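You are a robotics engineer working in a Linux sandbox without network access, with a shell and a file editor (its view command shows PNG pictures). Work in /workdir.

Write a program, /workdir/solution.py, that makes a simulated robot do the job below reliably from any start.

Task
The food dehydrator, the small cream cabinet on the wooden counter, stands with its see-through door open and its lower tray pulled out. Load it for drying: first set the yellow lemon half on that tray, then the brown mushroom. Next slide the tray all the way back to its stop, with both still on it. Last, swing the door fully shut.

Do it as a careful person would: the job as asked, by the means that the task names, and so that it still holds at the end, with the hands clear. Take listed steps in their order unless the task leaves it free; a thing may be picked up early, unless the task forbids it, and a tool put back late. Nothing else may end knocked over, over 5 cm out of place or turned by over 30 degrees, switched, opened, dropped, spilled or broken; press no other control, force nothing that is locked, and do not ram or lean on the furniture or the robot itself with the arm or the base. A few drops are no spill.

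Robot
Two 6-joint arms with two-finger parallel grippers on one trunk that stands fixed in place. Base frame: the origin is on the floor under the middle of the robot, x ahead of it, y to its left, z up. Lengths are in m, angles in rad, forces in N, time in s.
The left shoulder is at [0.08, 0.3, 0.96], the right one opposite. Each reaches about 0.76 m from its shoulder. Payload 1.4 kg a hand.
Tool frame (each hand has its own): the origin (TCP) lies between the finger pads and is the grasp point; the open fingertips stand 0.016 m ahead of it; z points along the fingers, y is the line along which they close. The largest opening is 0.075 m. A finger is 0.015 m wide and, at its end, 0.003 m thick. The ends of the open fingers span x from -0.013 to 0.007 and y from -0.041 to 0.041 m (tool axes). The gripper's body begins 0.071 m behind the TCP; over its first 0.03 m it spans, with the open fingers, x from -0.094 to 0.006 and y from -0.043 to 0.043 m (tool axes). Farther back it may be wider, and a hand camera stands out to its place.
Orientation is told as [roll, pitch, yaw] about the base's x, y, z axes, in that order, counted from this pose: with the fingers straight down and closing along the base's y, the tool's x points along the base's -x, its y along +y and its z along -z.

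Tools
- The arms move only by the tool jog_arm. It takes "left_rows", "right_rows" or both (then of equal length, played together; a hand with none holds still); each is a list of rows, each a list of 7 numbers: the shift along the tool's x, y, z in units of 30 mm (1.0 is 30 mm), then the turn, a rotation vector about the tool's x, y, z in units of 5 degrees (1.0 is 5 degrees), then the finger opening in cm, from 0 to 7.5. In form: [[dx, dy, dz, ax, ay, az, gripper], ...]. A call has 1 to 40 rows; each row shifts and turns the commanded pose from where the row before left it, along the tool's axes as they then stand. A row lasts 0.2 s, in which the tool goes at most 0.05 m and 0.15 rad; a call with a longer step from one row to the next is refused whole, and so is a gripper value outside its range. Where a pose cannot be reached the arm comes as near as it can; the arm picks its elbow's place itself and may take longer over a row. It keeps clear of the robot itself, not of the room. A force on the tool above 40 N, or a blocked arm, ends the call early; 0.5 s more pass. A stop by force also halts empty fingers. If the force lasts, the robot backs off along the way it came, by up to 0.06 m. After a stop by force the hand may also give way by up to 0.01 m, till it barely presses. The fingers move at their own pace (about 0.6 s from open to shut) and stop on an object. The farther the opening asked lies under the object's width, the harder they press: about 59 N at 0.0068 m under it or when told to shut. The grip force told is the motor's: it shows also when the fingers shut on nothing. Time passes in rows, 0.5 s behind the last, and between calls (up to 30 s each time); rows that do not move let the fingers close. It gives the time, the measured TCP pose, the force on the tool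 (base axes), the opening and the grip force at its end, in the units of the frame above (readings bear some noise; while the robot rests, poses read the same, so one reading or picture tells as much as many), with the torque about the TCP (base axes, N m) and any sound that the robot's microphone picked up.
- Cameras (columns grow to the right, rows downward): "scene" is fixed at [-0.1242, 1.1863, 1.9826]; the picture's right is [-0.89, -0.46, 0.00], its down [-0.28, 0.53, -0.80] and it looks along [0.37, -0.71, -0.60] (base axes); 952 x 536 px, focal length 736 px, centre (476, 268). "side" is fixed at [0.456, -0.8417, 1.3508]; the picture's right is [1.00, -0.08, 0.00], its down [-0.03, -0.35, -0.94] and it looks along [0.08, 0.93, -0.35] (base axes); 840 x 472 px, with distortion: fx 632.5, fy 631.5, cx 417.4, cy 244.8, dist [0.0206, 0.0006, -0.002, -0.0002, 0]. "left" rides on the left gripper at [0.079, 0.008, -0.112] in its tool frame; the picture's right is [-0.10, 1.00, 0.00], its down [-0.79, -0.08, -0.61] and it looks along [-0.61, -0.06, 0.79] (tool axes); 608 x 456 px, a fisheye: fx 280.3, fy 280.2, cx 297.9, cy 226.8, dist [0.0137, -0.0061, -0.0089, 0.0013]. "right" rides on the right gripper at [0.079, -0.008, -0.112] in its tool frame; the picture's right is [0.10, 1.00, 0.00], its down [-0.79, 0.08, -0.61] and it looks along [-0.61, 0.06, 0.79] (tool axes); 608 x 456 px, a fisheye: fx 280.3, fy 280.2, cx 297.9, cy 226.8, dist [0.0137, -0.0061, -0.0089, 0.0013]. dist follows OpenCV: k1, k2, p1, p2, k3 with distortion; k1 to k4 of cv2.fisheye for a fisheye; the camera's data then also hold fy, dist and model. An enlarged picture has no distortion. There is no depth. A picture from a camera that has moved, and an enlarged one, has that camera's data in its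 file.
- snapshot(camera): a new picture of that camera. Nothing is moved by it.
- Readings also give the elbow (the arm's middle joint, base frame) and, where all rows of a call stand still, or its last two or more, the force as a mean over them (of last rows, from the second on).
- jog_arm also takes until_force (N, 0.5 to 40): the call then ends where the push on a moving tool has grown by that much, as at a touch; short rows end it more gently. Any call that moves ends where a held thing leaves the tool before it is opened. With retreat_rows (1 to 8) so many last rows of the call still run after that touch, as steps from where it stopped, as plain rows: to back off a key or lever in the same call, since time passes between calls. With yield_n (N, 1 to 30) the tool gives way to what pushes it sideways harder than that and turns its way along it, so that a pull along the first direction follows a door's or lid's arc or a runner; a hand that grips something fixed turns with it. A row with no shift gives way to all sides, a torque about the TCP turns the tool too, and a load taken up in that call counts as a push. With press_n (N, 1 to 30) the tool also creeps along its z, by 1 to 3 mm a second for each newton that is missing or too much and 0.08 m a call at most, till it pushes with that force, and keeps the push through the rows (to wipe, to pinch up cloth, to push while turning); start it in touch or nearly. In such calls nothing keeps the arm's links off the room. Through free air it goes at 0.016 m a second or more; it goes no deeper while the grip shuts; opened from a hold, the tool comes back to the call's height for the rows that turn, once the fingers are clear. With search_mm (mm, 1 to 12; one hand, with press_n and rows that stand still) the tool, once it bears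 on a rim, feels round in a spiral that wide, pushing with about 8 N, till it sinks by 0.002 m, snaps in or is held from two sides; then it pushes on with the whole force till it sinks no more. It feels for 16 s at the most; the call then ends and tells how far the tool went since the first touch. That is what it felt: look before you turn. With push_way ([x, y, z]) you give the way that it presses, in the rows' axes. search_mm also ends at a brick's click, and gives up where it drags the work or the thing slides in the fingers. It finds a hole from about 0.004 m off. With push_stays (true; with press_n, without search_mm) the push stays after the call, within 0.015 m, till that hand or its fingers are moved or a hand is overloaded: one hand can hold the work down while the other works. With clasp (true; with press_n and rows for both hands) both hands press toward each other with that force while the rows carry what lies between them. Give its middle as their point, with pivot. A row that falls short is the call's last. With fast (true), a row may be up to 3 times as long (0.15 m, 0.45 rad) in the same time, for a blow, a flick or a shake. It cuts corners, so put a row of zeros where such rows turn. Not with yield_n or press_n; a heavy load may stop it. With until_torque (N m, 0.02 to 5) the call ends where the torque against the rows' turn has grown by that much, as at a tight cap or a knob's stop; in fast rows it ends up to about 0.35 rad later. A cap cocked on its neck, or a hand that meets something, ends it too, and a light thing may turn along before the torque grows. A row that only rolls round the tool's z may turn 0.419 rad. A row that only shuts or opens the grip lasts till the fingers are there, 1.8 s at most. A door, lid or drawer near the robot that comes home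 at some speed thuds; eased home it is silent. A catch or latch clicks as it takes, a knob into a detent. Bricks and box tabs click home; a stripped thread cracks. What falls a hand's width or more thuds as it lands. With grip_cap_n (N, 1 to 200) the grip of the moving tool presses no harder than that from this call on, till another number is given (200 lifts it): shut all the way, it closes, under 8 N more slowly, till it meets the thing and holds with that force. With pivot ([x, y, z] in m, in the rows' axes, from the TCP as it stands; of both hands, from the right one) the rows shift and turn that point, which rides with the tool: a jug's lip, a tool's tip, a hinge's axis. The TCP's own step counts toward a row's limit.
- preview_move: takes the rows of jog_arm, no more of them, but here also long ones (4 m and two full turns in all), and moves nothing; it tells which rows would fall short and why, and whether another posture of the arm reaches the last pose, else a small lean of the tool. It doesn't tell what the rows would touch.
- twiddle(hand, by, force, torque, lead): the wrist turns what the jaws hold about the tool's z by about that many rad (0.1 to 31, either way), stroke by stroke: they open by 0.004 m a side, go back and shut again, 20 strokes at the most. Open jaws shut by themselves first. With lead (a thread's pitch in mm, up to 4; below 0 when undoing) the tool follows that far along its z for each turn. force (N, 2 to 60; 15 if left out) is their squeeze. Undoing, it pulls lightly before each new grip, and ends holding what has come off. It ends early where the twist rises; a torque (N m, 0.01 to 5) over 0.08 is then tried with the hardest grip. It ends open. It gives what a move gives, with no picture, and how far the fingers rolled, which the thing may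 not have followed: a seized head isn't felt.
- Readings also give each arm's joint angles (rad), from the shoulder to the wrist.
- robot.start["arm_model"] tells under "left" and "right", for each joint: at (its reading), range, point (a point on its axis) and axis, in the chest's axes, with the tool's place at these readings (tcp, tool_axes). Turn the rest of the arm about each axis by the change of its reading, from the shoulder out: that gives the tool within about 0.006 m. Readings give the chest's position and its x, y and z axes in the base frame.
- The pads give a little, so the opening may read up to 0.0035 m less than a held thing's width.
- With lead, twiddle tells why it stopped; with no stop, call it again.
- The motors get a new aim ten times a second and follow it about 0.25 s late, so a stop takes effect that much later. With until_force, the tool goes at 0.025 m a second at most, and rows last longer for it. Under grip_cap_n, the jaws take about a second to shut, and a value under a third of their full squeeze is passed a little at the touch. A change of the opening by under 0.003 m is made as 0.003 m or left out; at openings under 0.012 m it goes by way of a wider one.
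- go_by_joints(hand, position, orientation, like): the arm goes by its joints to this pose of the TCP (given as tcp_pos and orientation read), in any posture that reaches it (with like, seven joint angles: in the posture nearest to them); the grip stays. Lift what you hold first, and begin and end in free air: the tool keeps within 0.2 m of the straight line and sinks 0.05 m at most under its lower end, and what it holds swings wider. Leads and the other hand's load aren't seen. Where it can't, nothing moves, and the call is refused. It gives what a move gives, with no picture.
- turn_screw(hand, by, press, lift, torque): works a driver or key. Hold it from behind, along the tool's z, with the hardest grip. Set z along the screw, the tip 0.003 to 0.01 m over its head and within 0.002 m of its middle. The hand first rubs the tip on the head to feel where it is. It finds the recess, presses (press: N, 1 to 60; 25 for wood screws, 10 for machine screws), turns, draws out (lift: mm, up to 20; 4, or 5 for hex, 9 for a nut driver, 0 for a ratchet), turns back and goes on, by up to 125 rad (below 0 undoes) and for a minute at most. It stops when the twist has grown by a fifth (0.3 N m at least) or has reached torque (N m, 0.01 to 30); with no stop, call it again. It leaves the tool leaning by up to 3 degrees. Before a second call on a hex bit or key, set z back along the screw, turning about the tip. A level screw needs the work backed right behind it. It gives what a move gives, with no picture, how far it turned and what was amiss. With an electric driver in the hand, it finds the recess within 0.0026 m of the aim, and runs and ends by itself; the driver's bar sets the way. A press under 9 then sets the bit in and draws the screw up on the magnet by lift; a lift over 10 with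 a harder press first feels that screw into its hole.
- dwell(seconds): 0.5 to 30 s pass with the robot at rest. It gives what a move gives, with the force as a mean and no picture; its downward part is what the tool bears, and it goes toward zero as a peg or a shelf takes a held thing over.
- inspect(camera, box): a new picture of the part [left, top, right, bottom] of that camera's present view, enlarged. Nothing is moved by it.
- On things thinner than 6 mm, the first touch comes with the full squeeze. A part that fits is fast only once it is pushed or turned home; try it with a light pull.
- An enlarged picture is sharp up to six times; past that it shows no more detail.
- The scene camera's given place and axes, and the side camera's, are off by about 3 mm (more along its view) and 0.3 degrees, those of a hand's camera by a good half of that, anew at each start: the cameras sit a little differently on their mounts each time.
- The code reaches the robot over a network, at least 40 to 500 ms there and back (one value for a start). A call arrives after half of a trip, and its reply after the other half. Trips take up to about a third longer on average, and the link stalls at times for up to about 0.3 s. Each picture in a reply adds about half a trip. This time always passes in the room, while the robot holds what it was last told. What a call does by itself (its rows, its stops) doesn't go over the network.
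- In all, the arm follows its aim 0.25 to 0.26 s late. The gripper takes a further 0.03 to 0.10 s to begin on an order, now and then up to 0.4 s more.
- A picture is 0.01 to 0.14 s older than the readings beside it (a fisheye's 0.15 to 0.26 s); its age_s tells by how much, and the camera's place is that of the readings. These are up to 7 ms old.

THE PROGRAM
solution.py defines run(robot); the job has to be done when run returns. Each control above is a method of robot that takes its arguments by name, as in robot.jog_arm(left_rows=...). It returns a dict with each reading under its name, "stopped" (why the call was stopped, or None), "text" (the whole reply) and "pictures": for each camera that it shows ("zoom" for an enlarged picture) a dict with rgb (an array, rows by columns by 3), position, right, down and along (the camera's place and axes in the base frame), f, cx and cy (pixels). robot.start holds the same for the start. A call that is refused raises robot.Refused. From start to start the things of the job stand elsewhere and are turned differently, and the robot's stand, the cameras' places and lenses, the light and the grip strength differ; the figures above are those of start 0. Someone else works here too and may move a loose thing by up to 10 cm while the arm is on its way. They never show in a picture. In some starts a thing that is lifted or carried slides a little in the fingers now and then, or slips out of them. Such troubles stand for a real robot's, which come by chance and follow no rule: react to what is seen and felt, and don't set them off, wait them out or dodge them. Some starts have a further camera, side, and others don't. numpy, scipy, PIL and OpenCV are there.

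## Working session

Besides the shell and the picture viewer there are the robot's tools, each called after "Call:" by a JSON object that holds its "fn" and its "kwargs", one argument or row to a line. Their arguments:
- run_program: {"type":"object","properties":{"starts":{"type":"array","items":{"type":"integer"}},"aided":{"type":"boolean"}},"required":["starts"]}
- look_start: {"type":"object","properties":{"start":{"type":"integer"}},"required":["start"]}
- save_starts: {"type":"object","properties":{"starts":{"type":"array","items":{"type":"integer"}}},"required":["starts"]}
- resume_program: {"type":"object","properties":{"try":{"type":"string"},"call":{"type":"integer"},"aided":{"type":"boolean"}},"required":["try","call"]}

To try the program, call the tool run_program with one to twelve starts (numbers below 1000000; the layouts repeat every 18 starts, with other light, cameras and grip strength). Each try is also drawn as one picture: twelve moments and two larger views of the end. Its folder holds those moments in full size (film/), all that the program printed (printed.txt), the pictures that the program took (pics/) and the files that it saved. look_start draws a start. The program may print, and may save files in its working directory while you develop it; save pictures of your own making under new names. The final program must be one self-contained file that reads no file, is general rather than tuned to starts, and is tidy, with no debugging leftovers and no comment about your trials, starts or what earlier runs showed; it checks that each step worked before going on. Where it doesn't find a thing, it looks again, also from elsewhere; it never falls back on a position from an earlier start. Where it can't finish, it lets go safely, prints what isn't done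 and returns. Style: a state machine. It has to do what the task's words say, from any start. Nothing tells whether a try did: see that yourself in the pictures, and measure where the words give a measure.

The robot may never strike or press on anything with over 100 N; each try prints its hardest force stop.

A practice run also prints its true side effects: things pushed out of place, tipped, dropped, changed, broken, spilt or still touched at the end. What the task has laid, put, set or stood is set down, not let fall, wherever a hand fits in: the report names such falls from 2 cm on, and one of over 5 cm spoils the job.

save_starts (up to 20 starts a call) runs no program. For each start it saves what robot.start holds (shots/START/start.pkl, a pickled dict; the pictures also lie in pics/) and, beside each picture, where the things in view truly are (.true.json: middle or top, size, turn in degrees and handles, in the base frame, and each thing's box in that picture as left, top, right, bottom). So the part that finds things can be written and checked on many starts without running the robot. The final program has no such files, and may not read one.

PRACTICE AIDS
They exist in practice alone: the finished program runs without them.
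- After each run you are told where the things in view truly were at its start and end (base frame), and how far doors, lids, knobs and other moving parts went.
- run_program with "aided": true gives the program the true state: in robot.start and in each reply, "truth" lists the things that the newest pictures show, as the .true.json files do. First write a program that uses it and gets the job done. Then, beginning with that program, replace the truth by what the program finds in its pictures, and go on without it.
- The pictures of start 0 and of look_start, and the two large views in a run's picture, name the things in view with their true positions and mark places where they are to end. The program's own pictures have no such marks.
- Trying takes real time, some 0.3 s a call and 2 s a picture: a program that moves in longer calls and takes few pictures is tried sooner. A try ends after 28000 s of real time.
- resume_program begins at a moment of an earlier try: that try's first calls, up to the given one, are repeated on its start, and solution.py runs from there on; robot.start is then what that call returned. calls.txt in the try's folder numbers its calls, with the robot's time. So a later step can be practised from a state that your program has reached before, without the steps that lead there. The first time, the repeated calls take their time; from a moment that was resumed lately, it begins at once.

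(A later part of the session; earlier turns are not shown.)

```bash
cd /workdir/dev; cat src/80_job.py
```

```text
# ------------------------------------------------------------------ the job

FOOD = (LEMON, MUSHROOM)            # in the order in which they go on the tray
# Where the hands wait and look from: a place in the cabinet's frame, then heading and tilt in degrees.
LOOKOUTS = [((-0.30, -0.26, 0.17), 10, 42), ((-0.28, -0.12, 0.14), 5, 44), ((-0.30, -0.40, 0.17), 15, 40)]
INTO_CABINET = 1                    # the lookout that shows the whole tray when it is in
LEFT_LOOKOUT = ((-0.34, 0.22, 0.17), -20, 45)
LOADING_TRAVEL = 0.08               # the tray has to be out this far to be loaded
KNUCKLE_FORCE = 15.0                # squeeze of the empty fingers while they push
MOST_VISITS = 16


class Job:
    """The state machine. Each state is a method that returns the next state, or None at the end."""

    def __init__(self, robot):
        self.robot = robot
        readings = dict(robot.start)
        self.arms = self.left, self.right = [Arm(robot, hand, readings) for hand in ("left", "right")]
        self.watching = [name for name in robot.start["pictures"] if name in FIXED_CAMERAS]
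        self.cameras = {}           # fixed cameras: name -> (whole view, its small turn and shift)
        self.cabinet = self.cans = None
        self.food = {}              # kind -> where it lies, as long as it could be in an arm's way
        self.on_tray = dict.fromkeys(FOOD, False)
        self.lookout = self.vain_looks = self.presses = 0
        self.tried = Counter()      # how often each kind has been gone for at each tilt of the hand
        self.kind = self.grasp = self.load = self.placing = None
        self.tray_in = self.door_shut = False

    def run(self):
        state, visits = self.locate, Counter()
        while state:
            visits[state] += 1
            if visits[state] > MOST_VISITS:
                state = self.give_up
            try:
                state = state()
            except Blocked as trouble:
                print(trouble)
                state = self.recover

    # ---- looking and moving

    def fixed_view(self, picture):
        view = View(picture)
        for arm in self.arms:
            view.block(*arm.balls(), 0.012)
        return view

    def close_ups(self, low, high):
        """Enlarged pictures of a box in the cabinet's frame, from the fixed cameras that see it."""
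        corners = self.cabinet.point(np.stack(combinations(*zip(low, high)), 1))
        views = []
        for name, (whole, error) in self.cameras.items():
            uv = np.clip(whole.project(corners), 0, [whole.width, whole.height])
            if np.ptp(uv, axis=0).min() > 40:
                box = [int(edge) for edge in (*uv.min(0), *uv.max(0))]
                picture = self.robot.inspect(camera=name, box=box)["pictures"]["zoom"]
                views.append(self.fixed_view(moved(picture, turn(error[:3]), picture["position"] + error[3:])))
        return views

    def look(self, arm):
        """Take a hand picture and sight the cabinet in it; returns the view and whether that worked."""
        picture = arm.snapshot()
        view = arm.view(picture)
        if arm is self.right and self.load:
            view.block([self.load.at(arm.pose()).middle], [self.load.kind.radius], 0.004)
        sighted = arm.sight(view, self.cabinet)
        return arm.view(picture), sighted

    def solids(self, arm, without=()):
        """All that the arm has to keep clear of, but for the counter, the lower tray and the door."""
        cabinet = self.cabinet
        fixed = cabinet.shell() + cabinet.tray(upper=True) + [cabinet.dial()] + cabinet.off_limits()
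        cans = [cabinet.counter(piled=CAN_HEIGHT)] if self.cans is None else self.cans
        food = [food.bulk() for kind, food in self.food.items() if kind not in without]
        return fixed + cans + food + [other.bulk() for other in self.arms if other is not arm]

    def move(self, arm, goal, within=0.005):
        load = self.load if arm is self.right else None
        solids = self.solids(arm) + [self.cabinet.counter()] + self.cabinet.tray() + self.cabinet.door()
        arm.go(plan_path(arm, goal, solids, load), CAREFUL if load else FREE, within)

    def withdraw(self, arm):
        """Bring the hand to where it is out of the way and has a view of the cabinet."""
        spot, yaw, tilt = LEFT_LOOKOUT if arm is self.left else LOOKOUTS[self.lookout % len(LOOKOUTS)]
        goal = self.cabinet.point(spot), tool_axes(self.cabinet.yaw + np.radians(yaw), np.radians(tilt))
        if arm.miss(goal) > 0.03:
            self.move(arm, goal, 0.02)

    def find(self, views, kind):
        """Note where this food is; returns whether it was seen. It takes more to believe that it has left the tray."""
        food, score = find_food(views, self.cabinet, kind, self.cans)
        on_tray = self.cabinet.local(food.foot)[2] > TRAY_MESH / 2
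        if score < (0.55 if self.on_tray[kind] and not on_tray else 0.4):
            return False
        self.food[kind], self.on_tray[kind] = food, on_tray
        return True

    def plan_placing(self, load):
        solids = self.solids(self.right, without=[load.kind]) + [self.cabinet.counter()] + self.cabinet.door()
        waiting = [kind for kind in FOOD if kind is not load.kind and not self.on_tray[kind]]
        return plan_placing(self.right, load, self.cabinet, solids, *waiting)

    def check_load(self, view):
        """See where the food sits in the fingers now, as it may have slid."""
        arm = self.right
        if not arm.holds:
            raise Blocked(f"the {self.kind.name} has slipped out")
        tcp, axes = arm.pose()
        food = spot_food(view, self.cabinet, self.load.at((tcp, axes)))
        if food:
            self.load = replace(self.load, middle=(food.middle - tcp) @ axes)

    # ---- states

    def locate(self):
        """Find the cabinet and its open door."""
        views = {name: self.fixed_view(self.robot.snapshot(camera=name)["pictures"][name]) if name in FIXED_CAMERAS
                 else self.right.view(self.right.snapshot()) for name in self.watching}
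        guess = self.cabinet or search_cabinet(list(views.values()), self.robot.start["chest position"])
        cabinet, errors, share = refine_cabinet(list(views.values()), guess)
        if share < 0.55:
            return self.survey if self.cabinet else self.look_around
        self.cabinet = cabinet
        self.cameras = {name: (views[name], error) for name, error in zip(views, errors) if name in FIXED_CAMERAS}
        views = self.close_ups((-0.3, 0.0, 0.0), (0.0, 0.27, DOOR_TOP))
        self.cabinet = find_door(views, cabinet, DOOR_WIDEST - np.radians(np.arange(40)), bias=0.15)
        return self.survey

    def look_around(self):
        """Raise the right hand close to the chest, so that its camera can help to find the cabinet."""
        arm = self.right
        self.lookout += 1
        spot = arm.kinematics.base + [0.27, 0.06 * (self.lookout % 3), 0.16]
        above = np.array([*arm.pose()[0][:2], spot[2]]), arm.pose()[1]
        arm.go([above, (spot, tool_axes(0.25, np.radians(42)))], FREE, 0.02)
        self.watching = sorted({*self.watching, "right"})
        return self.locate

    def survey(self):
        """Look over the counter and the tray, and choose the next step by what is seen."""
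        self.withdraw(self.right)
        view, sighted = self.look(self.right)
        if not sighted:
            return self.look_again
        views = [view] + self.close_ups((-COUNTER_AHEAD, -0.62, 0.0), (0.05, 0.13, 0.05))
        self.cabinet = find_tray(views, self.cabinet)
        self.cans = find_cans(views, self.cabinet)
        seen = [kind for kind in FOOD if self.find(views, kind)]
        self.kind = next((kind for kind in FOOD if not self.on_tray[kind]), None)
        if len(seen) < len(FOOD) and (self.vain_looks < len(LOOKOUTS) or self.kind not in [*seen, None]):
            return self.look_again
        self.vain_looks = 0
        if self.kind:
            return self.approach if self.cabinet.tray_out > LOADING_TRAVEL else self.give_up
        self.tray_in = self.presses > 0 and self.cabinet.tray_out < 0.003 * self.presses
        return self.swing_door if self.tray_in else self.push_tray

    def look_again(self):
        """Go to the next lookout and begin the search anew."""
        self.lookout += 1
        self.vain_looks += 1
        self.withdraw(self.right)
        return self.locate

    def approach(self):
        """Choose a grasp that also allows setting the food down, and bring the open hand before it."""
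        arm, food, cabinet = self.right, self.food[self.kind], self.cabinet
        solids = self.solids(arm, without=[self.kind]) + cabinet.tray() + cabinet.door()

        def worth(grasp):
            return grasp.merit - 0.004 * abs(grasp.tilt - USUAL_TILT) - 0.003 * self.tried[self.kind, grasp.tilt]

        grasps = sorted(plan_grasps(arm, food, cabinet.counter(), solids), key=worth)[-5:]
        self.grasp = max(grasps, key=lambda grasp: worth(grasp) + min(grasp.merit, self.plan_placing(grasp.load).merit))
        self.tried[self.kind, self.grasp.tilt] += 1
        if self.grasp.merit < -0.004:
            print(f"no way to take the {self.kind.name}")
            return self.look_again
        arm.open_to(WIDE_OPEN if self.grasp.merit > 0.012 else self.kind.release)
        self.move(arm, shifted(grasp_pose(food, self.grasp.axes), self.grasp.approach))
        return self.close_in

    def close_in(self):
        """Bring the fingers round the food, guided by the hand's camera."""
        arm, axes, approach, planned = self.right, self.grasp.axes, self.grasp.approach, self.food[self.kind]
        food = spot_food(self.look(arm)[0], self.cabinet, planned)
        if food is None or np.linalg.norm(food.middle - planned.middle) > 0.02:
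            return self.survey
        length = np.linalg.norm(approach)
        for start, within in ((length, 0.005), (0.02, 0.006), (0.02, 0.009)):
            pose = grasp_pose(food, axes)
            arm.go([shifted(pose, start * unit(approach))], CAREFUL, 0.01)
            arm.slide(pose, -unit(approach), [-0.45 * start, -0.2 * start, 0.0], CREEP)
            food = spot_food(arm.view(arm.snapshot()), self.cabinet, food)
            if food is None:
                break
            self.food[self.kind] = food
            if np.linalg.norm(grasp_pose(food, axes)[0] - arm.pose()[0]) < within:
                return self.take
        arm.follow([shifted(pose, approach)], CAREFUL)
        return self.survey

    def take(self):
        """Grip the food lightly and lift it a little."""
        arm, pose, approach = self.right, self.right.pose(), self.grasp.approach
        arm.shut(self.kind.squeeze)
        if not arm.holds:
            arm.open_to(self.kind.release)
            arm.follow([shifted(pose, approach)], CAREFUL)
            return self.survey
        self.load = Load.of(self.food.pop(self.kind), pose)
        arm.follow([shifted(pose, 0.008 * UP), shifted(pose, 0.6 * approach + 0.008 * UP)], CREEP)
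        return self.carry

    def carry(self):
        """Bring the food, low over the counter, to just above a free spot on the tray."""
        arm = self.right
        self.check_load(self.look(arm)[0])
        self.placing = self.plan_placing(self.load)
        self.move(arm, shifted(resting_pose(self.load, self.placing.spot, self.placing.axes), HOVER * UP))
        return self.set_down

    def set_down(self):
        """Lower the food to the tray without pressing it on, which would tip it; let go and lift the hand off."""
        arm = self.right
        self.check_load(self.look(arm)[0])
        pose = resting_pose(self.load, self.placing.spot, self.placing.axes)
        arm.slide(pose, -UP, [-0.016, -0.008], CREEP)
        for _ in range(2):
            arm.aim = arm.reading()
            arm.follow([shifted(pose, 0.001 * UP)], GLIDE)
            if arm.pose()[0][2] < pose[0][2] + 0.004:
                break
        self.food[self.kind], self.load = self.load.at(arm.pose()), None
        self.on_tray[self.kind] = True
        arm.open_to(self.kind.release)
        arm.follow([shifted(pose, HOVER * UP)], CREEP)
        return self.survey

    def push_tray(self):
        """Push the tray by its front rim, slowly so that the food stays as it is, until it goes no farther."""
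        arm, cabinet = self.right, self.cabinet
        inward, travel = cabinet.axes[:, 0], max(cabinet.tray_out, 0.0)
        home = plan_push(arm, cabinet, self.solids(arm, without=FOOD) + [cabinet.counter()] + cabinet.door())
        arm.open_to(PUSH_OPENING)
        self.move(arm, shifted(home, -(travel + RUN_UP) * inward))
        self.look(arm)
        arm.slide(home, inward, [-travel - 0.022, -travel - 0.011], CREEP)
        for depth in [*np.arange(0.015 - travel, -0.03, 0.06), -0.008]:
            arm.follow([shifted(home, depth * inward)], GLIDE)
            if abs(arm.pose()[0][2] - home[0][2]) > 0.008:
                print("the fingertips have slipped off the tray's rim")
                break
        else:
            depth = arm.press(home, inward)
            self.presses += abs(depth) < 0.012
        self.cabinet, self.food = replace(cabinet, tray_out=max(-depth, 0.0)), {}
        arm.go([shifted(home, (depth - 0.06) * inward)], CAREFUL, 0.01)
        arm.open_to(WIDE_OPEN)
        self.lookout = INTO_CABINET
        self.withdraw(arm)
        return self.locate

    def swing_door(self):
        """Push the door toward shut with the arm that gets it farthest."""
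        cabinet = self.cabinet
        swings = [plan_swing(arm, cabinet, self.solids(arm) + [cabinet.counter()]) for arm in self.arms]
        arm, poses, end_angle, _ = max(swings, key=lambda swing: swing.merit)
        inward = heading(cabinet.yaw - end_angle)
        if len(poses) < 2:
            raise Blocked("no way to push the door")
        arm.shut(KNUCKLE_FORCE)
        self.move(arm, poses[0], 0.01)
        self.look(arm)
        if end_angle > 0:
            arm.follow(poses, CAREFUL)
        else:
            arm.follow(poses[:-1], CAREFUL)
            arm.press(poses[-1], inward)
        arm.follow([shifted(poses[-1], -0.04 * inward)], CAREFUL)
        self.cabinet = replace(cabinet, door_angle=end_angle)
        self.withdraw(arm)
        return self.check_door

    def check_door(self):
        """See how far the door stands open."""
        views = [self.look(arm)[0] for arm in self.arms] + self.close_ups((-0.2, -0.15, 0.0), (0.0, 0.15, DOOR_TOP))
        self.cabinet = find_door(views, self.cabinet, np.arange(0, DOOR_WIDEST, np.radians(0.5)))
        for arm in self.arms:
            self.withdraw(arm)
        self.door_shut = self.cabinet.door_angle < np.radians(1.2)
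        return None if self.door_shut else self.swing_door

    def recover(self):
        """After a stop or a slip, go on from what is left."""
        arm = self.right
        if self.cabinet is None:
            return self.give_up
        if self.tray_in:
            return self.check_door
        if self.load:
            arm.follow([shifted(arm.pose(), 0.012 * UP)], CREEP)
            if arm.holds:
                return self.carry
            self.load = None
        return self.survey

    def give_up(self):
        """Set down what is held, take the hands away and tell what is left undone."""
        arm = self.right
        with suppress(Blocked):
            if self.load and arm.holds:
                foot = self.load.at(arm.pose()).foot
                over_tray = self.cabinet.tray()[0].hides(foot, foot - UP)
                drop = self.cabinet.local(foot)[2] - over_tray * TRAY_MESH
                arm.follow([shifted(arm.pose(), -drop * UP)], CREEP)
        with suppress(Blocked):
            if self.load:
                self.load = None
                arm.open_to(WIDE_OPEN)
                arm.follow([shifted(arm.pose(), HOVER * UP)], CREEP)
        for arm in self.arms if self.cabinet else []:
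            with suppress(Blocked):
                self.withdraw(arm)
        steps = {f"{kind.name} on the tray": self.on_tray[kind] for kind in FOOD}
        steps.update({"tray slid in": self.tray_in, "door shut": self.door_shut})
        print("Not done:", ", ".join(step for step, done in steps.items() if not done))


def run(robot):
    Job(robot).run()
```

```bash
cd /workdir/dev; cat src/60_plan.py
```

```text
# ------------------------------------------------------------------ planning

FINGER_COUNT = 2 * len(FINGER_BALLS)
USUAL_TILT = np.radians(55)
CARRY_HEIGHT = COUNTER_HEIGHT + 0.04
HOVER = 0.028                       # a load waits this high over the tray
RUN_UP = 0.04                       # a push begins this far before what it pushes
PUSH_OPENING = 0.005
HAND_OVER = np.radians(25)          # an arm that can't shut the door leaves it at least this wide


@dataclass(frozen=True, eq=False)
class Load:
    """Food in the hand. All is in the tool frame; `plumb` was upright while the food still rested."""
    kind: Kind
    middle: np.ndarray
    axis: np.ndarray
    plumb: np.ndarray

    @classmethod
    def of(cls, food, pose):
        tcp, axes = pose
        return cls(food.kind, (food.middle - tcp) @ axes, food.axis @ axes, UP @ axes)

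    def at(self, pose):
        tcp, axes = pose
        return Food(self.kind, tcp + axes @ self.middle, axes @ self.axis)

    @property
    def level_tilt(self):
        """The hand's tilt at which the food lies as it lay."""
        return np.arctan2(-self.plumb[0], -self.plumb[2])

    def points(self):
        kind = self.kind
        side = unit(np.cross(self.axis, [0.01, 1.0, 0.0]))
        ring = heading(np.arange(8) * np.pi / 4)[:, :2] @ np.stack([side, np.cross(self.axis, side)])
        rims = [(kind.stand, 0.0), *kind.profile[[0, 6, -1]]]
        return self.middle + np.vstack([r * ring + (z - kind.middle) * self.axis for r, z in rims])


def clearance(arm, tcp, axes, opening, solids, touchable=(), load=None):
    """The least gap between the arm and the solids. Fingers and load may meet the touchable ones."""
    centres, radii = arm.kinematics.balls(tcp, axes, opening)
    gaps = [(solid.distance(centres[..., FINGER_COUNT:, :]) - radii[FINGER_COUNT:]).min(-1) for solid in touchable]
    if load:
        points = tcp[..., None, :] + load.points() @ np.swapaxes(axes, -1, -2)
        centres, radii = np.concatenate([centres, points], -2), np.concatenate([radii, np.zeros(points.shape[-2])])
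    gaps += [(solid.distance(centres) - radii).min(-1) for solid in solids]
    return np.min(gaps, 0)


def spare_reach(arm, tcp, axes):
    """Reach in hand at true poses, for which the motors have to read a little otherwise."""
    middle = np.unravel_index(np.argmax(arm.kinematics.solve(tcp, axes).spare), tcp.shape[:-1])
    error = arm.kinematics.effect(tcp[middle], axes[middle]) @ arm.errors
    return arm.kinematics.solve(tcp - error[3:], turn(-error[:3]) @ axes).spare


def plan_path(arm, goal, solids, load=None, margin=0.03):
    """A smooth way to the goal pose that keeps clear of the solids; a load is kept level and low."""
    (tcp, axes), (to_tcp, to_axes), opening = arm.pose(), goal, arm.width
    twist = rotvec(to_axes @ axes.T)
    knots = np.linspace(0, 1, 5)

    def paths(bends, count):
        s = np.linspace(0, 1, count + 1)
        blend = np.stack([np.interp(s, knots, e) for e in np.eye(len(knots))[1:-1]], 1)
        bend = blend @ bends
        twists = turn(bend[..., 3:].reshape(-1, 3)).reshape(bend.shape[:2] + (3, 3))
        return tcp + s[:, None] * (to_tcp - tcp) + bend[..., :3], twists @ turn(s[:, None] * twist) @ axes

    def costs(bends):
        p, r = paths(bends, 24)
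        gap = clearance(arm, p, r, opening, solids, load=load)
        spare = arm.kinematics.solve(p, r).spare
        reach_wanted = np.minimum(0.015, np.linspace(spare[0, 0], spare[0, -1], p.shape[1]))
        steps = np.linalg.norm(np.diff(p, axis=1), axis=-1) + 0.08 * np.linalg.norm(np.diff(r, axis=1), axis=(-2, -1))
        danger = (np.maximum(1 - gap / margin, 0) ** 3 * 12 + np.maximum(reach_wanted - spare, 0) * 1500)
        if load:
            danger = danger + 15 * np.maximum((p + r @ load.middle)[..., 2] - load.kind.middle - CARRY_HEIGHT, 0)
        return np.sum((steps + 0.004) * (1 + np.maximum(danger[:, 1:], danger[:, :-1])), 1) + 3 * np.sum(steps ** 2, 1)

    spread = np.array([0.06, 0.06, 0.06] + ([0.0, 0.0, 0.25] if load else [0.25] * 3))
    best = np.zeros((1, 3, 6))
    for scale in (1.0, 1.0, 0.6, 0.4, 0.3, 0.2, 0.15, 0.1):
        noise = 0.7 * (RANDOM.normal(size=(100, 3, 6)) + RANDOM.normal(size=(100, 1, 6))) * spread * scale
        tries = np.concatenate([best, best[RANDOM.integers(len(best), size=100)] + noise])
        best = tries[np.argsort(costs(tries))[:6]]
    p, r = (a[0] for a in paths(best[:1], 48))
    gap = clearance(arm, p, r, opening, solids, load=load)
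    if gap.min() < min(0.004, gap[0] - 0.002, gap[-1] - 0.002):
        raise Blocked(f"no free way for the {arm.hand} arm")
    return list(zip(p[12::12], r[12::12])) if not load else list(zip(p[6::6], r[6::6]))


def bearing(arm, point):
    offset = point - arm.kinematics.base
    return np.arctan2(offset[..., 1], offset[..., 0])


def merit(gap, spare):
    """Plans are ranked by their tightest spot; below 0 they won't do."""
    gap, spare = np.minimum(gap, 0.02), np.minimum(1.5 * (spare - 0.002), 0.02)
    return np.minimum(gap, spare) + 0.1 * (gap + spare)


def stroke(tcp, axes, way, count):
    """Poses along a straight way from each pose; the first index runs along the way."""
    line = tcp + np.linspace(0, 1, count)[:, None, None] * way
    return line, np.broadcast_to(axes, line.shape + (3,))


def grasp_pose(food, axes):
    kind = food.kind
    return food.middle + (kind.grip_height - kind.middle) * food.axis - axes @ kind.pad, axes


class Grasp(NamedTuple):
    tilt: float
    axes: np.ndarray
    approach: np.ndarray            # from the grasp back to where the last, straight stretch begins
    load: Load
    merit: float


def plan_grasps(arm, food, support, solids):
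    """For each tilt of the hand, the best way to take the food, with the hand's camera looking on."""
    grasps = []
    for tilt in np.radians(np.arange(20, 76, 2.5)):
        swing, slope = combinations(np.radians(np.arange(-60, 61, 7.5)), np.radians([20, 45, 70, 90]))
        yaw = bearing(arm, food.middle) + swing
        tcp, axes = grasp_pose(food, tool_axes(yaw, tilt))
        approach = 0.055 * (np.sin(slope)[:, None] * UP - np.cos(slope)[:, None] * heading(yaw))
        line, along = stroke(tcp, axes, approach, 5)
        load = Load.of(Food.resting(food.kind, food.foot), (tcp[0], axes[0]))
        gap = np.minimum(clearance(arm, line, along, food.kind.release, solids, [support]).min(0),
                         clearance(arm, line[2:], along[2:], food.kind.width, solids, load=load).min(0))
        eye_height = (tcp + axes @ CAMERA_IN_TOOL)[:, 2] - food.foot[2]
        score = merit(np.minimum(gap, 1.5 * (eye_height - 0.003)), spare_reach(arm, line, along).min(0))
        score -= 0.003 * np.abs(swing) + 0.002 * np.abs(slope - 0.9) + 0.02 * (axes[:, :, 1] @ food.axis) ** 2
        k = np.argmax(score)
        grasps.append(Grasp(tilt, axes[k], approach[k], Load.of(food, (tcp[k], axes[k])), score[k]))
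    return grasps


def resting_pose(load, spot, axes):
    """The pose in which the load just touches the surface at the spot."""
    return spot + load.kind.depth(axes @ load.axis)[..., None] * UP - axes @ load.middle, axes


class Placing(NamedTuple):
    spot: np.ndarray
    axes: np.ndarray
    merit: float


def placing_options(arm, load, cabinet, solids, leans=(0.0,)):
    """All ways to set the load on the tray: spots, hand poses and merits."""
    inset = 0.04
    x, y, swing, lean = combinations(np.arange(cabinet.tray_front + inset, -0.01, 0.017),
                                     np.linspace(inset - TRAY_HALF_WIDTH, TRAY_HALF_WIDTH - inset, 10),
                                     np.radians([-24, -12, 0, 12, 24]), leans)
    spots = cabinet.point(np.stack([x, y, np.full_like(x, TRAY_MESH)], 1))
    tcp, axes = resting_pose(load, spots, tool_axes(bearing(arm, spots) + swing, load.level_tilt + lean))
    line, along = stroke(tcp, axes, HOVER * UP, 2)
    gap = clearance(arm, line, along, load.kind.release, solids, cabinet.tray(), load).min(0)

    def within_rim(x, y):
        return np.minimum(TRAY_HALF_WIDTH - np.abs(y), x - cabinet.tray_front)

    fingers = cabinet.local(arm.kinematics.balls(tcp, axes, load.kind.release)[0][:, :FINGER_COUNT])
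    finger_gap = np.where(fingers[..., 2] < TRAY_RIM + 0.008, within_rim(fingers[..., 0], fingers[..., 1]) - 0.006, 1.0)
    score = merit(np.minimum(gap, finger_gap.min(1)), spare_reach(arm, line, along).min(0))
    score += 0.15 * np.minimum(within_rim(x, y) - 0.06, 0) - 0.003 * np.abs(swing)
    return spots, tcp, axes, score - 0.008 * np.abs(lean) / load.kind.may_lean


def plan_placing(arm, load, cabinet, solids, next_kind=None):
    """The best place on the tray, which leaves room for the thing that comes next."""
    kind = load.kind
    spots, _, axes, score = placing_options(arm, load, cabinet, solids, kind.may_lean * np.array([-0.5, 0, 0.5, 1]))
    if next_kind:
        sample = Food.resting(next_kind, np.zeros(3))
        next_load = Load.of(sample, grasp_pose(sample, tool_axes(0.0, USUAL_TILT)))
        later_spots, tcp, later_axes, later = placing_options(arm, next_load, cabinet, solids)
        best = np.argsort(-later)[:60]
        centres, radii = arm.kinematics.balls(tcp[best], later_axes[best], next_kind.release)
        for spot in np.unique(spots, axis=0):
            gap = np.minimum((Food.resting(kind, spot).bulk().distance(centres) - radii).min(1),
                             np.linalg.norm(later_spots[best] - spot, axis=1) - kind.radius - next_kind.radius)
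            here = np.all(spots == spot, 1)
            left = np.minimum(later[best], 1.2 * gap).max()
            score[here] = 0.7 * np.minimum(score[here], left) + 0.15 * (score[here] + left)
    k = np.argmax(score)
    return Placing(spots[k], axes[k], score[k])


def touch_pose(point, inward, axes, opening):
    """The pose in which the fingertips meet, about this point, an upright face that is pushed `inward`."""
    corners = tip_corners(opening) @ np.swapaxes(axes, -1, -2)
    middle = corners.mean(-2)
    lead = np.sum((corners - middle[..., None, :]) * inward[..., None, :], -1).max(-1, keepdims=True)
    return point - middle - lead * inward, axes


def plan_push(arm, cabinet, solids):
    """The pose that ends the push on the tray's front rim.

    One fingertip stands over the other, so that one of them meets the thin rim flat on. The wrist
    is as nearly behind them as can be, or it would give way.
    """
    side, tilt, roll, yaw = combinations([-0.095, -0.075, -0.06, 0.06, 0.075], np.radians([70, 74, 78, 82]),
                                         np.radians([-90, 90]), np.radians(np.arange(-20, 41, 5)))
    rim = cabinet.point([TRAY_HOME, 0, (TRAY_BOTTOM + TRAY_RIM) / 2]) + side[:, None] * cabinet.axes[:, 1]
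    inward = cabinet.axes[:, 0]
    tcp, axes = touch_pose(rim, inward, tool_axes(cabinet.yaw + yaw, tilt, roll), PUSH_OPENING)
    line, along = stroke(tcp + 0.005 * inward, axes, -(cabinet.tray_out + RUN_UP) * inward, 12)
    gap = clearance(arm, line, along, PUSH_OPENING, solids).min(0)
    lever = np.linalg.norm(np.cross(axes @ WRIST_IN_TOOL, inward), axis=-1)
    k = np.argmax(merit(gap + 0.006, spare_reach(arm, line, along).min(0)) - 0.2 * lever - 0.03 * np.abs(side))
    return tcp[k], axes[k]


def door_touch(arm, cabinet, angle, radius, height, tilt, slant):
    """The pose in which the shut fingers touch the door's outer face, at most `slant` off square."""
    inward = cabinet.yaw - angle
    point = (cabinet.point(HINGE) + np.multiply.outer(radius, heading(inward - np.pi / 2))
             + np.multiply.outer(height, UP) - DOOR_HALF_THICKNESS * heading(inward))
    yaw = np.clip(bearing(arm, point), inward - slant, inward + slant)
    return touch_pose(point, heading(inward), tool_axes(yaw, tilt), 0.0)


class Swing(NamedTuple):
    arm: Arm
    poses: list                     # from clear of the door to where this arm leaves it
    end_angle: float
    merit: float


def plan_swing(arm, cabinet, solids):
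    """The push on the door's outer face with which this arm brings it farthest toward shut."""
    options = combinations(np.arange(0.1, 0.235, 0.022), [0.115, 0.14, 0.165],
                           np.radians([55, 68, 80]), np.radians([30, 42, 54]))
    first = cabinet.door_angle + np.radians(9)
    angles = np.linspace(first, 0, int(first / np.radians(6)) + 2)
    merits = []
    for angle in angles:
        tcp, axes = door_touch(arm, cabinet, angle, *options)
        pane, handle = replace(cabinet, door_angle=angle).door()
        gap = np.minimum(clearance(arm, tcp, axes, 0.0, [handle], [pane]),
                         clearance(arm, tcp - 0.008 * heading(cabinet.yaw - angle), axes, 0.0, solids))
        merits.append(merit(gap, spare_reach(arm, tcp, axes) - 0.005))
    merits = np.minimum.accumulate(merits, 0)
    radius = options[0]
    fits = (merits > 0.008) & ((angles[:, None] > HAND_OVER) | (radius > 0.17))
    last = np.where(fits[-1], len(angles) - 1, np.sum(fits & (angles[:, None] > HAND_OVER), 0) - 1)
    score = np.where(last > 1, merits[last, np.arange(len(last))] + 0.1 * radius - 0.2 * angles[last], -1.0)
    k = np.argmax(score)
    poses = [door_touch(arm, cabinet, angle, *(values[k] for values in options)) for angle in angles[:last[k] + 1]]
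    return Swing(arm, poses, angles[last[k]], score[k])
```

```bash
cd /workdir/dev; cat src/40_things.py; cat x_dev.py; cat rep.sh; cat fin.py; cat ed.py
```

```text
# ------------------------------------------------------------------ finding loose things

def above(value, limit, softness):
    return 0.5 + 0.5 * np.tanh((value - limit) / softness)


def looks_like_lemon(brightness, warmth, redness):
    return above(-redness, 0.11, 0.04) * above(warmth, -0.25, 0.1) * above(brightness, -1.3, 0.2)


def looks_like_mushroom(brightness, warmth, redness):
    return (above(redness, 0.028, 0.014) * above(-redness, -0.15, 0.03)
            * above(warmth, -0.36, 0.07) * above(-warmth, -0.16, 0.07) * above(brightness, -1.4, 0.2))


def looks_like_metal(brightness, warmth, redness):
    return above(-warmth, 0.3, 0.1) * above(warmth, -0.95, 0.1) * above(brightness, -0.9, 0.2)


@dataclass(frozen=True, eq=False)
class Kind:
    """A round thing: its (radius, height) profile and a test of its colour against the counter's."""
    name: str
    profile: np.ndarray
    looks_like: Callable
    stand: float = 0.0              # radius of what it stands on
    tumbles: tuple = ()             # the slants at which it may come to lie after a fall
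    grip_height: float = 0.0        # the fingers take it this high over its base ...
    pad: np.ndarray = None          # ... with this point of the tool ...
    squeeze: float = 0.0            # ... and this force (N)
    may_lean: float = 0.0           # it still comes to stand when let go at this slant

    @property
    def radius(self):
        return self.profile[:, 0].max()

    @property
    def width(self):
        return 2 * self.radius

    @property
    def release(self):
        return min(self.width + 0.016, WIDE_OPEN)

    @property
    def height(self):
        return self.profile[:, 1].max()

    @property
    def middle(self):
        return (self.profile[:, 1].min() + self.height) / 2

    def depth(self, axis):
        """How far the thing reaches below its middle when its axis points this way."""
        rise = axis[..., 2:]
        hull = np.vstack([[self.stand, 0.0], self.profile])
        return np.max(np.sqrt(np.maximum(1 - rise ** 2, 0)) * hull[:, 0] - rise * (hull[:, 1] - self.middle), -1)

    def outline(self, middle, axis, eye, count):
        """Points round the thing's silhouette, and the tangents there."""
        sight = middle - eye
        distance = np.linalg.norm(sight, axis=-1)[..., None, None]
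        ahead = unit(sight)[..., None, :]
        side = unit(np.cross(ahead, axis))
        angle = ((np.arange(count) + 0.5) * 2 * np.pi / count)[:, None]
        outward = np.cos(angle) * side + np.sin(angle) * np.cross(side, ahead)
        normal = unit(outward - self.radius / distance * ahead)
        rise = normal @ axis
        level = normal - rise[..., None] * axis
        support = np.stack([np.linalg.norm(level, axis=-1), rise], -1) @ self.profile.T
        rim = self.profile[np.argmax(support, -1)] - [0, self.middle]
        return middle[..., None, :] + rim[..., :1] * unit(level) + rim[..., 1:] * axis, np.cross(ahead, outward)


@dataclass(frozen=True, eq=False)
class Food:
    """A thing of this kind where it was seen."""
    kind: Kind
    middle: np.ndarray
    axis: np.ndarray

    @classmethod
    def resting(cls, kind, spot, axis=UP):
        return cls(kind, spot + kind.depth(axis) * UP, axis)

    @property
    def foot(self):
        return self.middle - self.kind.depth(self.axis) * UP

    def bulk(self):
        return Post(self.foot, self.kind.radius + 0.001, self.kind.depth(self.axis) + self.kind.depth(-self.axis))


def rounded(*corners):
    """A profile through these (radius, height) corners, given in mm, with its corners eased."""
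    points = np.array(corners) / 1000
    cuts = np.stack([0.75 * points[:-1] + 0.25 * points[1:], 0.25 * points[:-1] + 0.75 * points[1:]], 1)
    return np.vstack([points[0], cuts.reshape(-1, 2), points[-1]])


LEMON = Kind("lemon half",
             rounded((27.4, 0), (27.2, 5), (25.9, 10), (23.6, 14.7), (19.8, 19.5), (11.5, 24.5), (4.8, 28.3), (1, 29.3)),
             looks_like_lemon, stand=0.027, tumbles=(np.radians(155),),
             grip_height=0.0075, pad=np.array([0.0, 0.0, 0.009]), squeeze=4.5, may_lean=np.radians(18))
MUSHROOM = Kind("mushroom",
                rounded((19.3, 15), (21.2, 16), (23.4, 20), (24.2, 25), (23.4, 30), (21, 35), (16, 39.5), (1, 44.5)),
                looks_like_mushroom, stand=0.009, tumbles=(np.radians(45), np.radians(170)),
                grip_height=0.026, pad=np.array([-0.003, 0.0, 0.005]), squeeze=1.8, may_lean=np.radians(6))
CAN_RADIUS, CAN_HEIGHT = 0.0265, 0.088
CAN_LID = Kind("lid", np.array([[0.022, 0.0]]), looks_like_metal)


def wood_colour(view, cabinet):
    """The counter's colour in this picture, from the stretch before and beside the cabinet."""
    uv = view.project(places(cabinet.origin, cabinet.axes, (-0.2, 0.2, 0.008), (-0.7, 0.2, 0.008)))
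    colours = view.colour[view.index(uv[view.shows(uv)])]
    colours = colours[(colours[:, 1] > 0.3) & (np.abs(colours[:, 2]) < 0.1)]
    return np.median(colours, 0) if len(colours) > 30 else np.array([4.9, 0.67, 0.0])


def places(middle, axes, *spans):
    """A grid of places about a point; each span is (from, to, step) along one of the axes."""
    grid = combinations(*(np.arange(low, high + 1e-6, step) for low, high, step in spans))
    return middle + np.stack(grid, 1) @ axes.T[:len(spans)]


def thing_scores(view, wood, kind, middles, axis, solids):
    """For each place: how well the thing's colour and outline fit there, and how much of it is in sight."""
    points, tangents = kind.outline(middles, axis, view.eye, 16)
    middle = points.mean(1, keepdims=True)
    inner = np.concatenate([middle + 0.75 * (points - middle), middle + 0.35 * (points[:, ::2] - middle)], 1)
    outer = middle + 1.35 * (points - middle)

    def sample(where):
        uv = view.project(where)
        seen = view.shows(uv)
        for solid in solids:
            seen &= ~solid.hides(view.eye, where)
        return uv, seen

    def mean(values, seen):
        return np.sum(values * seen, 1) / np.maximum(seen.sum(1), 3)

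    def likeness(uv):
        return kind.looks_like(*np.moveaxis(view.colour[view.index(uv)] - wood, -1, 0))

    uv, in_sight = sample(inner)
    inside = mean(likeness(uv), in_sight)
    uv, seen = sample(outer)
    outside = mean(likeness(uv), seen)
    uv, seen = sample(points)
    reach = int(np.clip(view.size_of(0.003, middles.mean(0)), 2, 5))
    edges = mean(view.edge_score(uv, image_normals(view, points, tangents)[1], reach), seen)
    return 0.65 * inside - 0.35 * outside + 0.5 * edges * np.sqrt(inside), in_sight.mean(1)


def can_scores(view, wood, feet, solids):
    """A can shows a metal lid over an upright wall that is neither bare wood nor metal."""
    lid, in_sight = thing_scores(view, wood, CAN_LID, feet + CAN_HEIGHT * UP, UP, solids)
    heights = np.linspace(0.012, 0.075, 8)[:, None, None]
    sideways = unit(np.cross(feet - view.eye, UP))[:, None, None] * np.array([-1, 1])[:, None] * CAN_RADIUS
    walls = (feet[:, None, None] + heights * UP + sideways).reshape(len(feet), -1, 3)
    uv, normal = image_normals(view, walls, UP)
    wall = mean_edge_score(view, uv, normal, int(np.clip(view.size_of(0.003, feet.mean(0)), 2, 5)))
    front = feet[:, None] + heights[:5, 0] * UP - CAN_RADIUS * unit((feet - view.eye) * [1, 1, 0])[:, None]
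    label = above((view.colour[view.index(view.project(front))] - wood)[..., 1], -0.42, 0.1).mean(1)
    return (0.6 * lid + 0.7 * wall * np.sqrt(np.maximum(lid, 0))) * (0.4 + 0.6 * label), in_sight


def pooled(results):
    """One score for each place from the scores of several pictures."""
    score, in_sight = (np.array(column) for column in zip(*results))
    return np.sum(score * in_sight, 0) / (np.sum(in_sight, 0) + 0.15)


def peaks(points, score, apart, least):
    """The points with the best scores over `least`, none of them nearer to another than `apart`."""
    score, found = score.copy(), []
    while score.max() > least:
        found.append(points[np.argmax(score)])
        score[np.linalg.norm(points - found[-1], axis=1) < apart] = least
    return found


def fit_food(views, food, spread, solids=()):
    """Fit the food's outline; returns it at its new place, and the share of the outline that was found."""
    def shape_of(now):
        shapes = []
        for view in views:
            points, tangents = food.kind.outline(food.middle + now, food.axis, view.eye, 60)
            seen = ~np.any([np.zeros(60, bool)] + [solid.hides(view.eye, points) for solid in solids], 0)
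            shapes.append((lambda x, p=points[seen]: p + x - now, tangents[seen]))
        return shapes

    x, _, share = fit_edges(shape_of, views, np.diag(spread), (7, 5, 3, 2, 2))
    return replace(food, middle=food.middle + x), share


def find_food(views, cabinet, kind, cans):
    """The thing where it likeliest lies, on the counter or on the tray, and its score."""
    inset = 0.02
    spots = np.vstack([
        places(cabinet.origin, cabinet.axes, (-COUNTER_AHEAD, 0.16, 0.007), (-0.72, 0.14, 0.007)),
        places(cabinet.point([cabinet.tray_front, 0, TRAY_MESH]), cabinet.axes,
               (inset, TRAY_DEPTH - inset, 0.007), (inset - TRAY_HALF_WIDTH, TRAY_HALF_WIDTH - inset, 0.007))])
    plate = cabinet.tray()[0]
    solids = cabinet.shell() + [replace(plate, high=(*plate.high[:2], TRAY_MESH)), cabinet.tray(upper=True)[0]]
    woods = [wood_colour(view, cabinet) for view in views]

    def scores(where, axis):
        middles = where + kind.depth(axis) * UP
        score = pooled([thing_scores(view, wood, kind, middles, axis, solids) for view, wood in zip(views, woods)])
        return score - 0.2 * np.any([can.distance(middles) < 0.01 for can in cans], 0)

    score = scores(spots, UP)
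    spots = np.vstack([places(spot, cabinet.axes, *[(-0.012, 0.012, 0.003)] * 2)
                       for spot in peaks(spots, score, 0.03, score.max() - 0.15)[:5]])
    axes = [UP] + [np.cos(slant) * UP + np.sin(slant) * heading(yaw)
                   for slant in kind.tumbles for yaw in np.radians(np.arange(0, 360, 30))]
    table = np.array([scores(spots, axis) - (0 if axis is UP else 0.04) for axis in axes])
    lie, spot = np.unravel_index(np.argmax(table), table.shape)
    food, _ = fit_food(views, Food.resting(kind, spots[spot], axes[lie]), [0.005, 0.005, 0.001], solids)
    return food, table.max()


def find_cans(views, cabinet):
    feet = places(cabinet.origin, cabinet.axes, (-COUNTER_AHEAD, 0.1, 0.006), (-0.75, -0.16, 0.006))
    score = pooled([can_scores(view, wood_colour(view, cabinet), feet, cabinet.shell()) for view in views])
    return [Post(foot, CAN_RADIUS, CAN_HEIGHT) for foot in peaks(feet, score, 2 * CAN_RADIUS, 0.45)]


def spot_food(view, cabinet, food):
    """Where a hand picture shows the food; None if it isn't near where it is expected."""
    ahead = unit(food.middle - view.eye)
    side = unit(np.cross(ahead, UP))
    middles = places(food.middle, np.stack([ahead, side, np.cross(side, ahead)], 1),
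                     (-0.02, 0.02, 0.005), (-0.021, 0.021, 0.003), (-0.015, 0.015, 0.003))
    score = pooled([thing_scores(view, wood_colour(view, cabinet), food.kind, middles, food.axis, [])])
    best = np.argmax(score - 4 * np.linalg.norm(middles - food.middle, axis=1))
    found, share = fit_food([view], replace(food, middle=middles[best]), [0.004] * 3)
    sure = score[best] > 0.5 and share > 0.68 if food.axis[2] > 0.9 else score[best] > 0.25 and share > 0.45
    return found if sure else None


# ---- dev harness
import pickle, time as _time, traceback
_LOG=[]; _OUT=open('dev.txt','w'); _TRUTH={}; _RD={}
def _say(*a): print(*a,file=_OUT,flush=True)
np.set_printoptions(precision=1,suppress=True,linewidth=220)
_MODEL={'arm_model': {'left': {'at': [0.00384, 0.13736, 0.0, 2.06455, 0.93445, 1.56434, -0.00559], 'range': [[-2.58309, 3.01942], [-1.53589, 2.05949], [0.0, 0.0], [0.03491, 3.05433], [-1.53589, 1.53589], [0.03491, 3.10669], [-2.05949, 2.05949]], 'point': [[0.06, 0.3, -0.0409], [0.08, 0.2999, 0.0], [0.08, 0.2999, 0.0], [0.1161, 0.2998, 0.2615], [0.3493, 0.2988, 0.1654], [0.3892, 0.2987, 0.0916], [0.3499, 0.2986, 0.0561]], 'axis': [[0.0, 0.0, -1.0], [0.0039, 1.0, 0.0], [0.0, 0.0, 0.0], [0.0039, 1.0, 0.0], [0.0039, 1.0, 0.0], [1.0, -0.0039, 0.0053], [-0.0053, 0.0064, 1.0]], 'slides': [False, False, False, False, False, False, False], 'tcp': [0.3066, 0.2982, -0.0751], 'tool_axes': [[-0.9999, 0.0095, -0.0054], [0.0095, 0.9999, -0.0064], [0.0053, -0.0064, -1.0]]}, 'right': {'at': [-0.00436, 0.46792, 0.0, 1.62874, 1.04737, 1.56835, -0.00559], 'range': [[-2.58309, 3.01942], [-1.53589, 2.05949], [0.0, 0.0], [0.03491, 3.05433], [-1.53589, 1.53589], [0.03491, 3.10669], [-2.05949, 2.05949]], 'point': [[0.06, -0.3, -0.0409], [0.08, -0.3001, 0.0], [0.08, -0.3001, 0.0], [0.1991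, -0.3006, 0.2356], [0.4411, -0.3017, 0.1645], [0.4804, -0.3019, 0.0904], [0.4408, -0.3016, 0.0552]], 'axis': [[0.0, 0.0, 1.0], [0.0044, 1.0, 0.0], [0.0, 0.0, 0.0], [0.0044, 1.0, 0.0], [0.0044, 1.0, 0.0], [-1.0, 0.0044, 0.0025], [-0.0025, 0.0024, -1.0]], 'slides': [False, False, False, False, False, False, False], 'tcp': [0.3965, -0.3013, -0.0757], 'tool_axes': [[-1.0, -0.0011, 0.0025], [-0.0011, 1.0, 0.0024], [-0.0025, 0.0024, -1.0]]}}, 'chest position': [-0.0, 0.0, 0.96]}
def _pack(r):
    r=dict(r)
    if r.get('pictures'): r['pictures']={k:{**p,'rgb':None} for k,p in r['pictures'].items()}
    return r
class _Rec:
    def __init__(s,r):
        s.r=r; s.start=r.start; s.Refused=r.Refused
        if 'arm_model' not in s.start:
            s.start={**r.dwell(seconds=0.5),**_MODEL,'pictures':{'scene':None,'side':None}}
            try: r.snapshot(camera='side')
            except r.Refused: del s.start['pictures']['side']
            _LOG.append(('start',{},{**s.start,'pictures':{}})); s.note(s.start); return
        _LOG.append(('start',{},_pack(r.start))); s.note(r.start)
    def note(s,r):
        for t in r.get('truth') or []: _TRUTH[t['name']]=t
        _RD.update(r)
    def __getattr__(s,n):
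        def f(**k):
            r=getattr(s.r,n)(**k); _LOG.append((n,k,_pack(r))); s.note(r)
            if n=='jog_arm':
                odd={a:b for a,b in r.items() if not any(w in a for w in('tcp_pos','orientation','wrist_','grip','joint','elbow','chest','time','text','pictures','truth','mean force')) and b}
                if odd: _say('    !',len(_LOG)-1,odd)
            return r
        return f
def _mm(p): return (np.asarray(p)*1000).round(1)
def _wrap(owner,name,show):
    f=owner[name] if isinstance(owner,dict) else getattr(owner,name)
    def g(*a,**k):
        r=f(*a,**k); _say('   ',name,f'#{len(_LOG)-1}',show(r,*a,**k)); return r
    if isinstance(owner,dict): owner[name]=g
    else: setattr(owner,name,g)
def _tr(kind):
    t=_TRUTH.get(kind.name); h=_TRUTH.get('dehydrator door')
    if not t or not h: return ''
    return f"true {_mm(np.array(t['centre'])-(np.array(h['pivot'])-HINGE))} tilt {t.get('tilt')}"
def _fd(f): return None if f is None else f"{_loc(f.middle-(f.kind.middle-f.kind.height/2)*f.axis)} tilt {np.degrees(np.arccos(np.clip(f.axis[2],-1,1))):.0f}"
def _ang(R): return np.degrees([np.arctan2(R[1,2],R[0,2]),np.arccos(-R[2,2])]).round(1)
_J=[None]
def _loc(p): return _mm(_J[0].cabinet.local(p)) if _J[0].cabinet else _mm(p)
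G=globals()
_CASES=[]
def _pv(v): return {'pic':{**v.picture,'rgb':cv2.imencode('.png',v.picture['rgb'])[1]},'blocked':cv2.imencode('.png',v.blocked)[1]}
def _keep(name):
    f=G[name]
    def g(v,c,*a,**kw):
        more=dict(kind=a[0].kind.name,middle=a[0].middle,axis=a[0].axis) if name=='spot_food' else {}
        _CASES.append(dict(fn=name,n=len(_LOG)-1,views=[_pv(x) for x in (v if isinstance(v,list) else [v])],cab=vars(c),truth=dict(_TRUTH),held=_J[0].load is not None,pose=_J[0].right.pose(),width=_J[0].right.width,**more))
        return f(v,c,*a,**kw)
    G[name]=g
_sight0=Arm.sight
def _sight(a,view,cab,*x,**k):
    before=a.pose(); cov=a.covariance; r=_sight0(a,view,cab,*x,**k)
    _CASES.append(dict(fn='sight',n=len(_LOG)-1,views=[_pv(view)],cab=vars(cab),hand=a.hand,base=a.kinematics.base,reading=a.reading(),before=before,cov=cov,pose=a.pose(),ok=r,held=_J[0].load is not None,truth=dict(_TRUTH),drag=a.drag.copy(),width=a.width))
    return r
Arm.sight=_sight
_keep('spot_food'); _keep('find_tray'); _keep('find_door')
_wrap(G,'find_food',lambda r,v,c,k,*a:f'{k.name} {_fd(r[0])} score {r[1]:.2f} {_tr(k)}')
_wrap(G,'spot_food',lambda r,v,c,f:f'{f.kind.name} {_fd(r)} {"" if r is None else _mm(r.middle-f.middle)} {_tr(f.kind)}')
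_wrap(G,'find_cans',lambda r,v,c,*a:[_mm(c.local(p.foot))[:2].round().tolist() for p in r])
_wrap(G,'sight_cabinet',lambda r,v,tcp,c,e,*a:f'share {r[2]:.2f} shift {_mm((e@r[0][:-1])[3:])} turn {np.degrees((e@r[0][:-1])[:3])}')
_wrap(G,'find_door',lambda r,*a,**k:f'{np.degrees(r.door_angle):.1f} true {_TRUTH.get("dehydrator door",{}).get("now")}')
_wrap(G,'find_tray',lambda r,*a,**k:f'{1000*r.tray_out:.0f} true {_TRUTH.get("lower dehydrator tray",{}).get("now")}')
_wrap(Arm,'follow',lambda r,a,P,st,*x,**k:f'{a.hand[0]} at {_loc(a.pose()[0])} {_ang(a.pose()[1])} miss {_mm(a.pose()[0]-P[-1][0])} F {a.force} w {a.width*1000:.1f} f {a.readings[a.hand+"_gripper_force"]}')
_wrap(Arm,'press',lambda r,a,*x:f'reached {r*1000:.1f}')
_wrap(Arm,'shut',lambda r,a,o,**k:f'{a.hand[0]} {o} w {a.width*1000:.1f} f {a.readings[a.hand+"_gripper_force"]}')
def run(robot):
    rec=_Rec(robot); job=Job(rec); _J[0]=job
    import inspect as _i
    src=[n for n in vars(Job) if callable(getattr(Job,n))]
    for n in src[src.index('locate'):]:
        if len(_i.signature(getattr(Job,n)).parameters)>1: continue
        def mk(n,f):
            def g():
                _say(n,f't={_RD.get("time")}','mt',_TRUTH.get('mushroom',{}).get('tilt'), *([f'grasp {_ang(job.grasp.axes)} app {_mm(job.grasp.approach)} merit {job.grasp.merit*1000:.0f}'] if n=='close_in' else []),*([f'spot {_loc(job.placing.spot)} {_ang(job.placing.axes)} merit {job.placing.merit*1000:.0f} held {_mm(job.load.middle)}'] if n=='set_down' else []))
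                try: return f()
                except Blocked as e: _say('   BLOCKED',e); raise
            return g
        setattr(job,n,mk(n,getattr(job,n)))
    try: job.run()
    except Exception: _say(traceback.format_exc()); print('CRASH')
    finally:
        _say('end',_RD.get('time'))
        pickle.dump(_CASES,open('cases.pkl','wb'))
        if type(robot).__name__!='Replay': pickle.dump(_LOG,open('log.pkl','wb'))
#!/bin/bash
# rep.sh NNN : one line of states per start
for d in /workdir/runs/$1_start*; do echo "$(basename $d): $(grep -E '^[a-z]|BLOCKED|heard|Error|  press' $d/dev.txt | sed -E 's/ t=.*//; s/ +! [0-9]+ //; s/ +press #[0-9]+ reached//; s/; the commanded.*//; s/.heard.: //' | cut -c1-90 | tr '\n' ' ' | sed 's/survey approach close_in take carry set_down/PICK/g')"; done
import sys,glob,pickle,numpy as np
for d in sorted(glob.glob(f'/workdir/runs/{sys.argv[1]}_start*')):
    L=pickle.load(open(d+'/log.pkl','rb')); T={}; tl=[]
    for i,(n,k,r) in enumerate(L):
        for t in r.get('truth') or []:
            T[t['name']]=t
            if t['name']=='mushroom' and (not tl or abs(tl[-1][1]-t.get('tilt',0))>12): tl.append((i,t.get('tilt',0)))
    o=np.array(T['dehydrator door']['pivot'])-[-0.007,0.138,0]
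    print(d.split('/')[-1],[(((np.array(T[n]['centre'])-o)*1000).round().tolist(),T[n].get('tilt')) for n in('lemon half','mushroom')],tl)
def sub(f,a,b,n=1):
    f='/workdir/dev/'+('src/' if f[0].isdigit() else '')+f; s=open(f).read(); assert a in s,(f,a); open(f,'w').write(s.replace(a,b) if n==0 else s.replace(a,b,n))
def between(f,a,b,new):
    f='/workdir/dev/'+('src/' if f[0].isdigit() else '')+f; s=open(f).read(); i=s.index(a); j=s.index(b,i) if b else len(s); open(f,'w').write(s[:i]+new+s[j:])
```

```bash
cd /workdir/dev; ls ../runs | tr '\n' ' '; echo; grep -n -A22 '^close_in' ../runs/016_start34/dev.txt | sed -n '24,70p' | cut -c1-200; cat ../runs/016_start34/printed.txt | tail -20
```

```text
002_start2 003_start13 003_start2 004_start12 004_start9 005_start12 006_start12 007_start16 007_start2 007_start5 007_start9 008_start5 009_start5 010_start5 011_start5 012_start5 013_start5 014_start0 014_start1 014_start11 014_start17 014_start23 014_start3 014_start7 014_start8 015_start10 015_start14 015_start15 015_start26 015_start4 015_start6 016_start19 016_start20 016_start27 016_start30 016_start31 016_start34 016_start35 016_start41 
--
43:close_in t=86.6 mt 0 grasp [-9.5 55. ] app [-38.4   6.5  38.9] merit 24
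44-    sight_cabinet #33 share 0.76 shift [-1.1 -0.5  1.1] turn [-0.2  0.1  0.4]
45-    spot_food #33 mushroom [-150.2 -375.1   25.3] tilt 0 [-5.3 -2.   1.9] true [-146. -374.   22.] tilt 0
46-    follow #34 r at [-193.3 -367.2   66. ] [-9.6 55.2] miss [ 0.9  0.4 -2.4] F [ 5.1 -0.5 -1. ] w 75.0 f 0.0
47-    follow #35 r at [-174.1 -372.3   49.5] [-9.4 55.1] miss [-0.9 -1.   2.5] F [-3.7  1.9  0.4] w 75.0 f 0.1
48-    follow #36 r at [-165.  -372.5   39.7] [-9.3 55.1] miss [-1.5  0.3  2.4] F [-7.3  0.8 -0.2] w 75.0 f 0.2
49-    follow #37 r at [-157.5 -372.7   30.3] [-9.2 55.1] miss [-1.6  1.5  0.8] F [-5.5  0.8  0.2] w 75.0 f 0.0
50-    spot_food #38 mushroom [-146.9 -373.7   23.2] tilt 0 [ 3.3  1.5 -2.1] true [-146. -374.   22.] tilt 0
51-    follow #39 r at [-168.6 -371.4   40.5] [-9.8 55. ] miss [-2.1 -1.1 -1. ] F [ 5.8 -0.6 -1.7] w 75.0 f 0.0
52-    follow #40 r at [-156.2 -372.2   38.2] [-9.3 55.6] miss [ 2.7 -0.6  4.5] F [-4.3  1.3 -0.4] w 75.0 f 0.0
53-    follow #41 r at [-156.6 -371.8   31. ] [-9.4 55.4] miss [-1.2  0.4  0.8] F [-1.1 -0.4  2.2] w 75.0 f 0.1
54-    follow #42 r at [-154.8 -373.2   26.8] [-9.3 55.4] miss [-2.2 -0.5 -0.6] F [-3.7  0.7  0.4] w 75.0 f 0.0
55-    spot_food #43 mushroom [-147.4 -373.5   23.9] tilt 0 [-0.5  0.2  0.7] true [-146. -374.   22.] tilt 0
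56-take t=101.2 mt 0
57-    shut #44 r 1.8 w 48.3 f 0.9
58-    follow #45 r at [-180.8 -369.3   55.4] [-9. 55.] miss [-3.  -0.1 -2.8] F [ 3.   1.4 -2.8] w 40.3 f 14.7
59-carry t=108.7 mt 4
60-    sight_cabinet #46 share 0.83 shift [-1.2 -2.   0.6] turn [ 0.   0.1 -0.4]
61-    spot_food #46 mushroom [-166.9 -368.1   46.8] tilt 0 [ 7.7  3.6 -6.2] true [-173. -369.   44.] tilt 4
62-    follow #47 r at [-110.7  -94.   103.4] [17.8 55.7] miss [-2.7 -0.3  1.1] F [-7.  -1.8 -2.2] w 39.3 f 5.8
63-set_down t=121.0 mt 3 spot [-96. -84.  43.] [17.7 55.4] merit 21 held [-6.8  5.7 12.7]
64-    sight_cabinet #48 share 0.70 shift [ 0.7  1.  -2.3] turn [ 1.   0.1 -0.5]
65-    spot_food #48 mushroom None  true [-103.  -89.   90.] tilt 3
```

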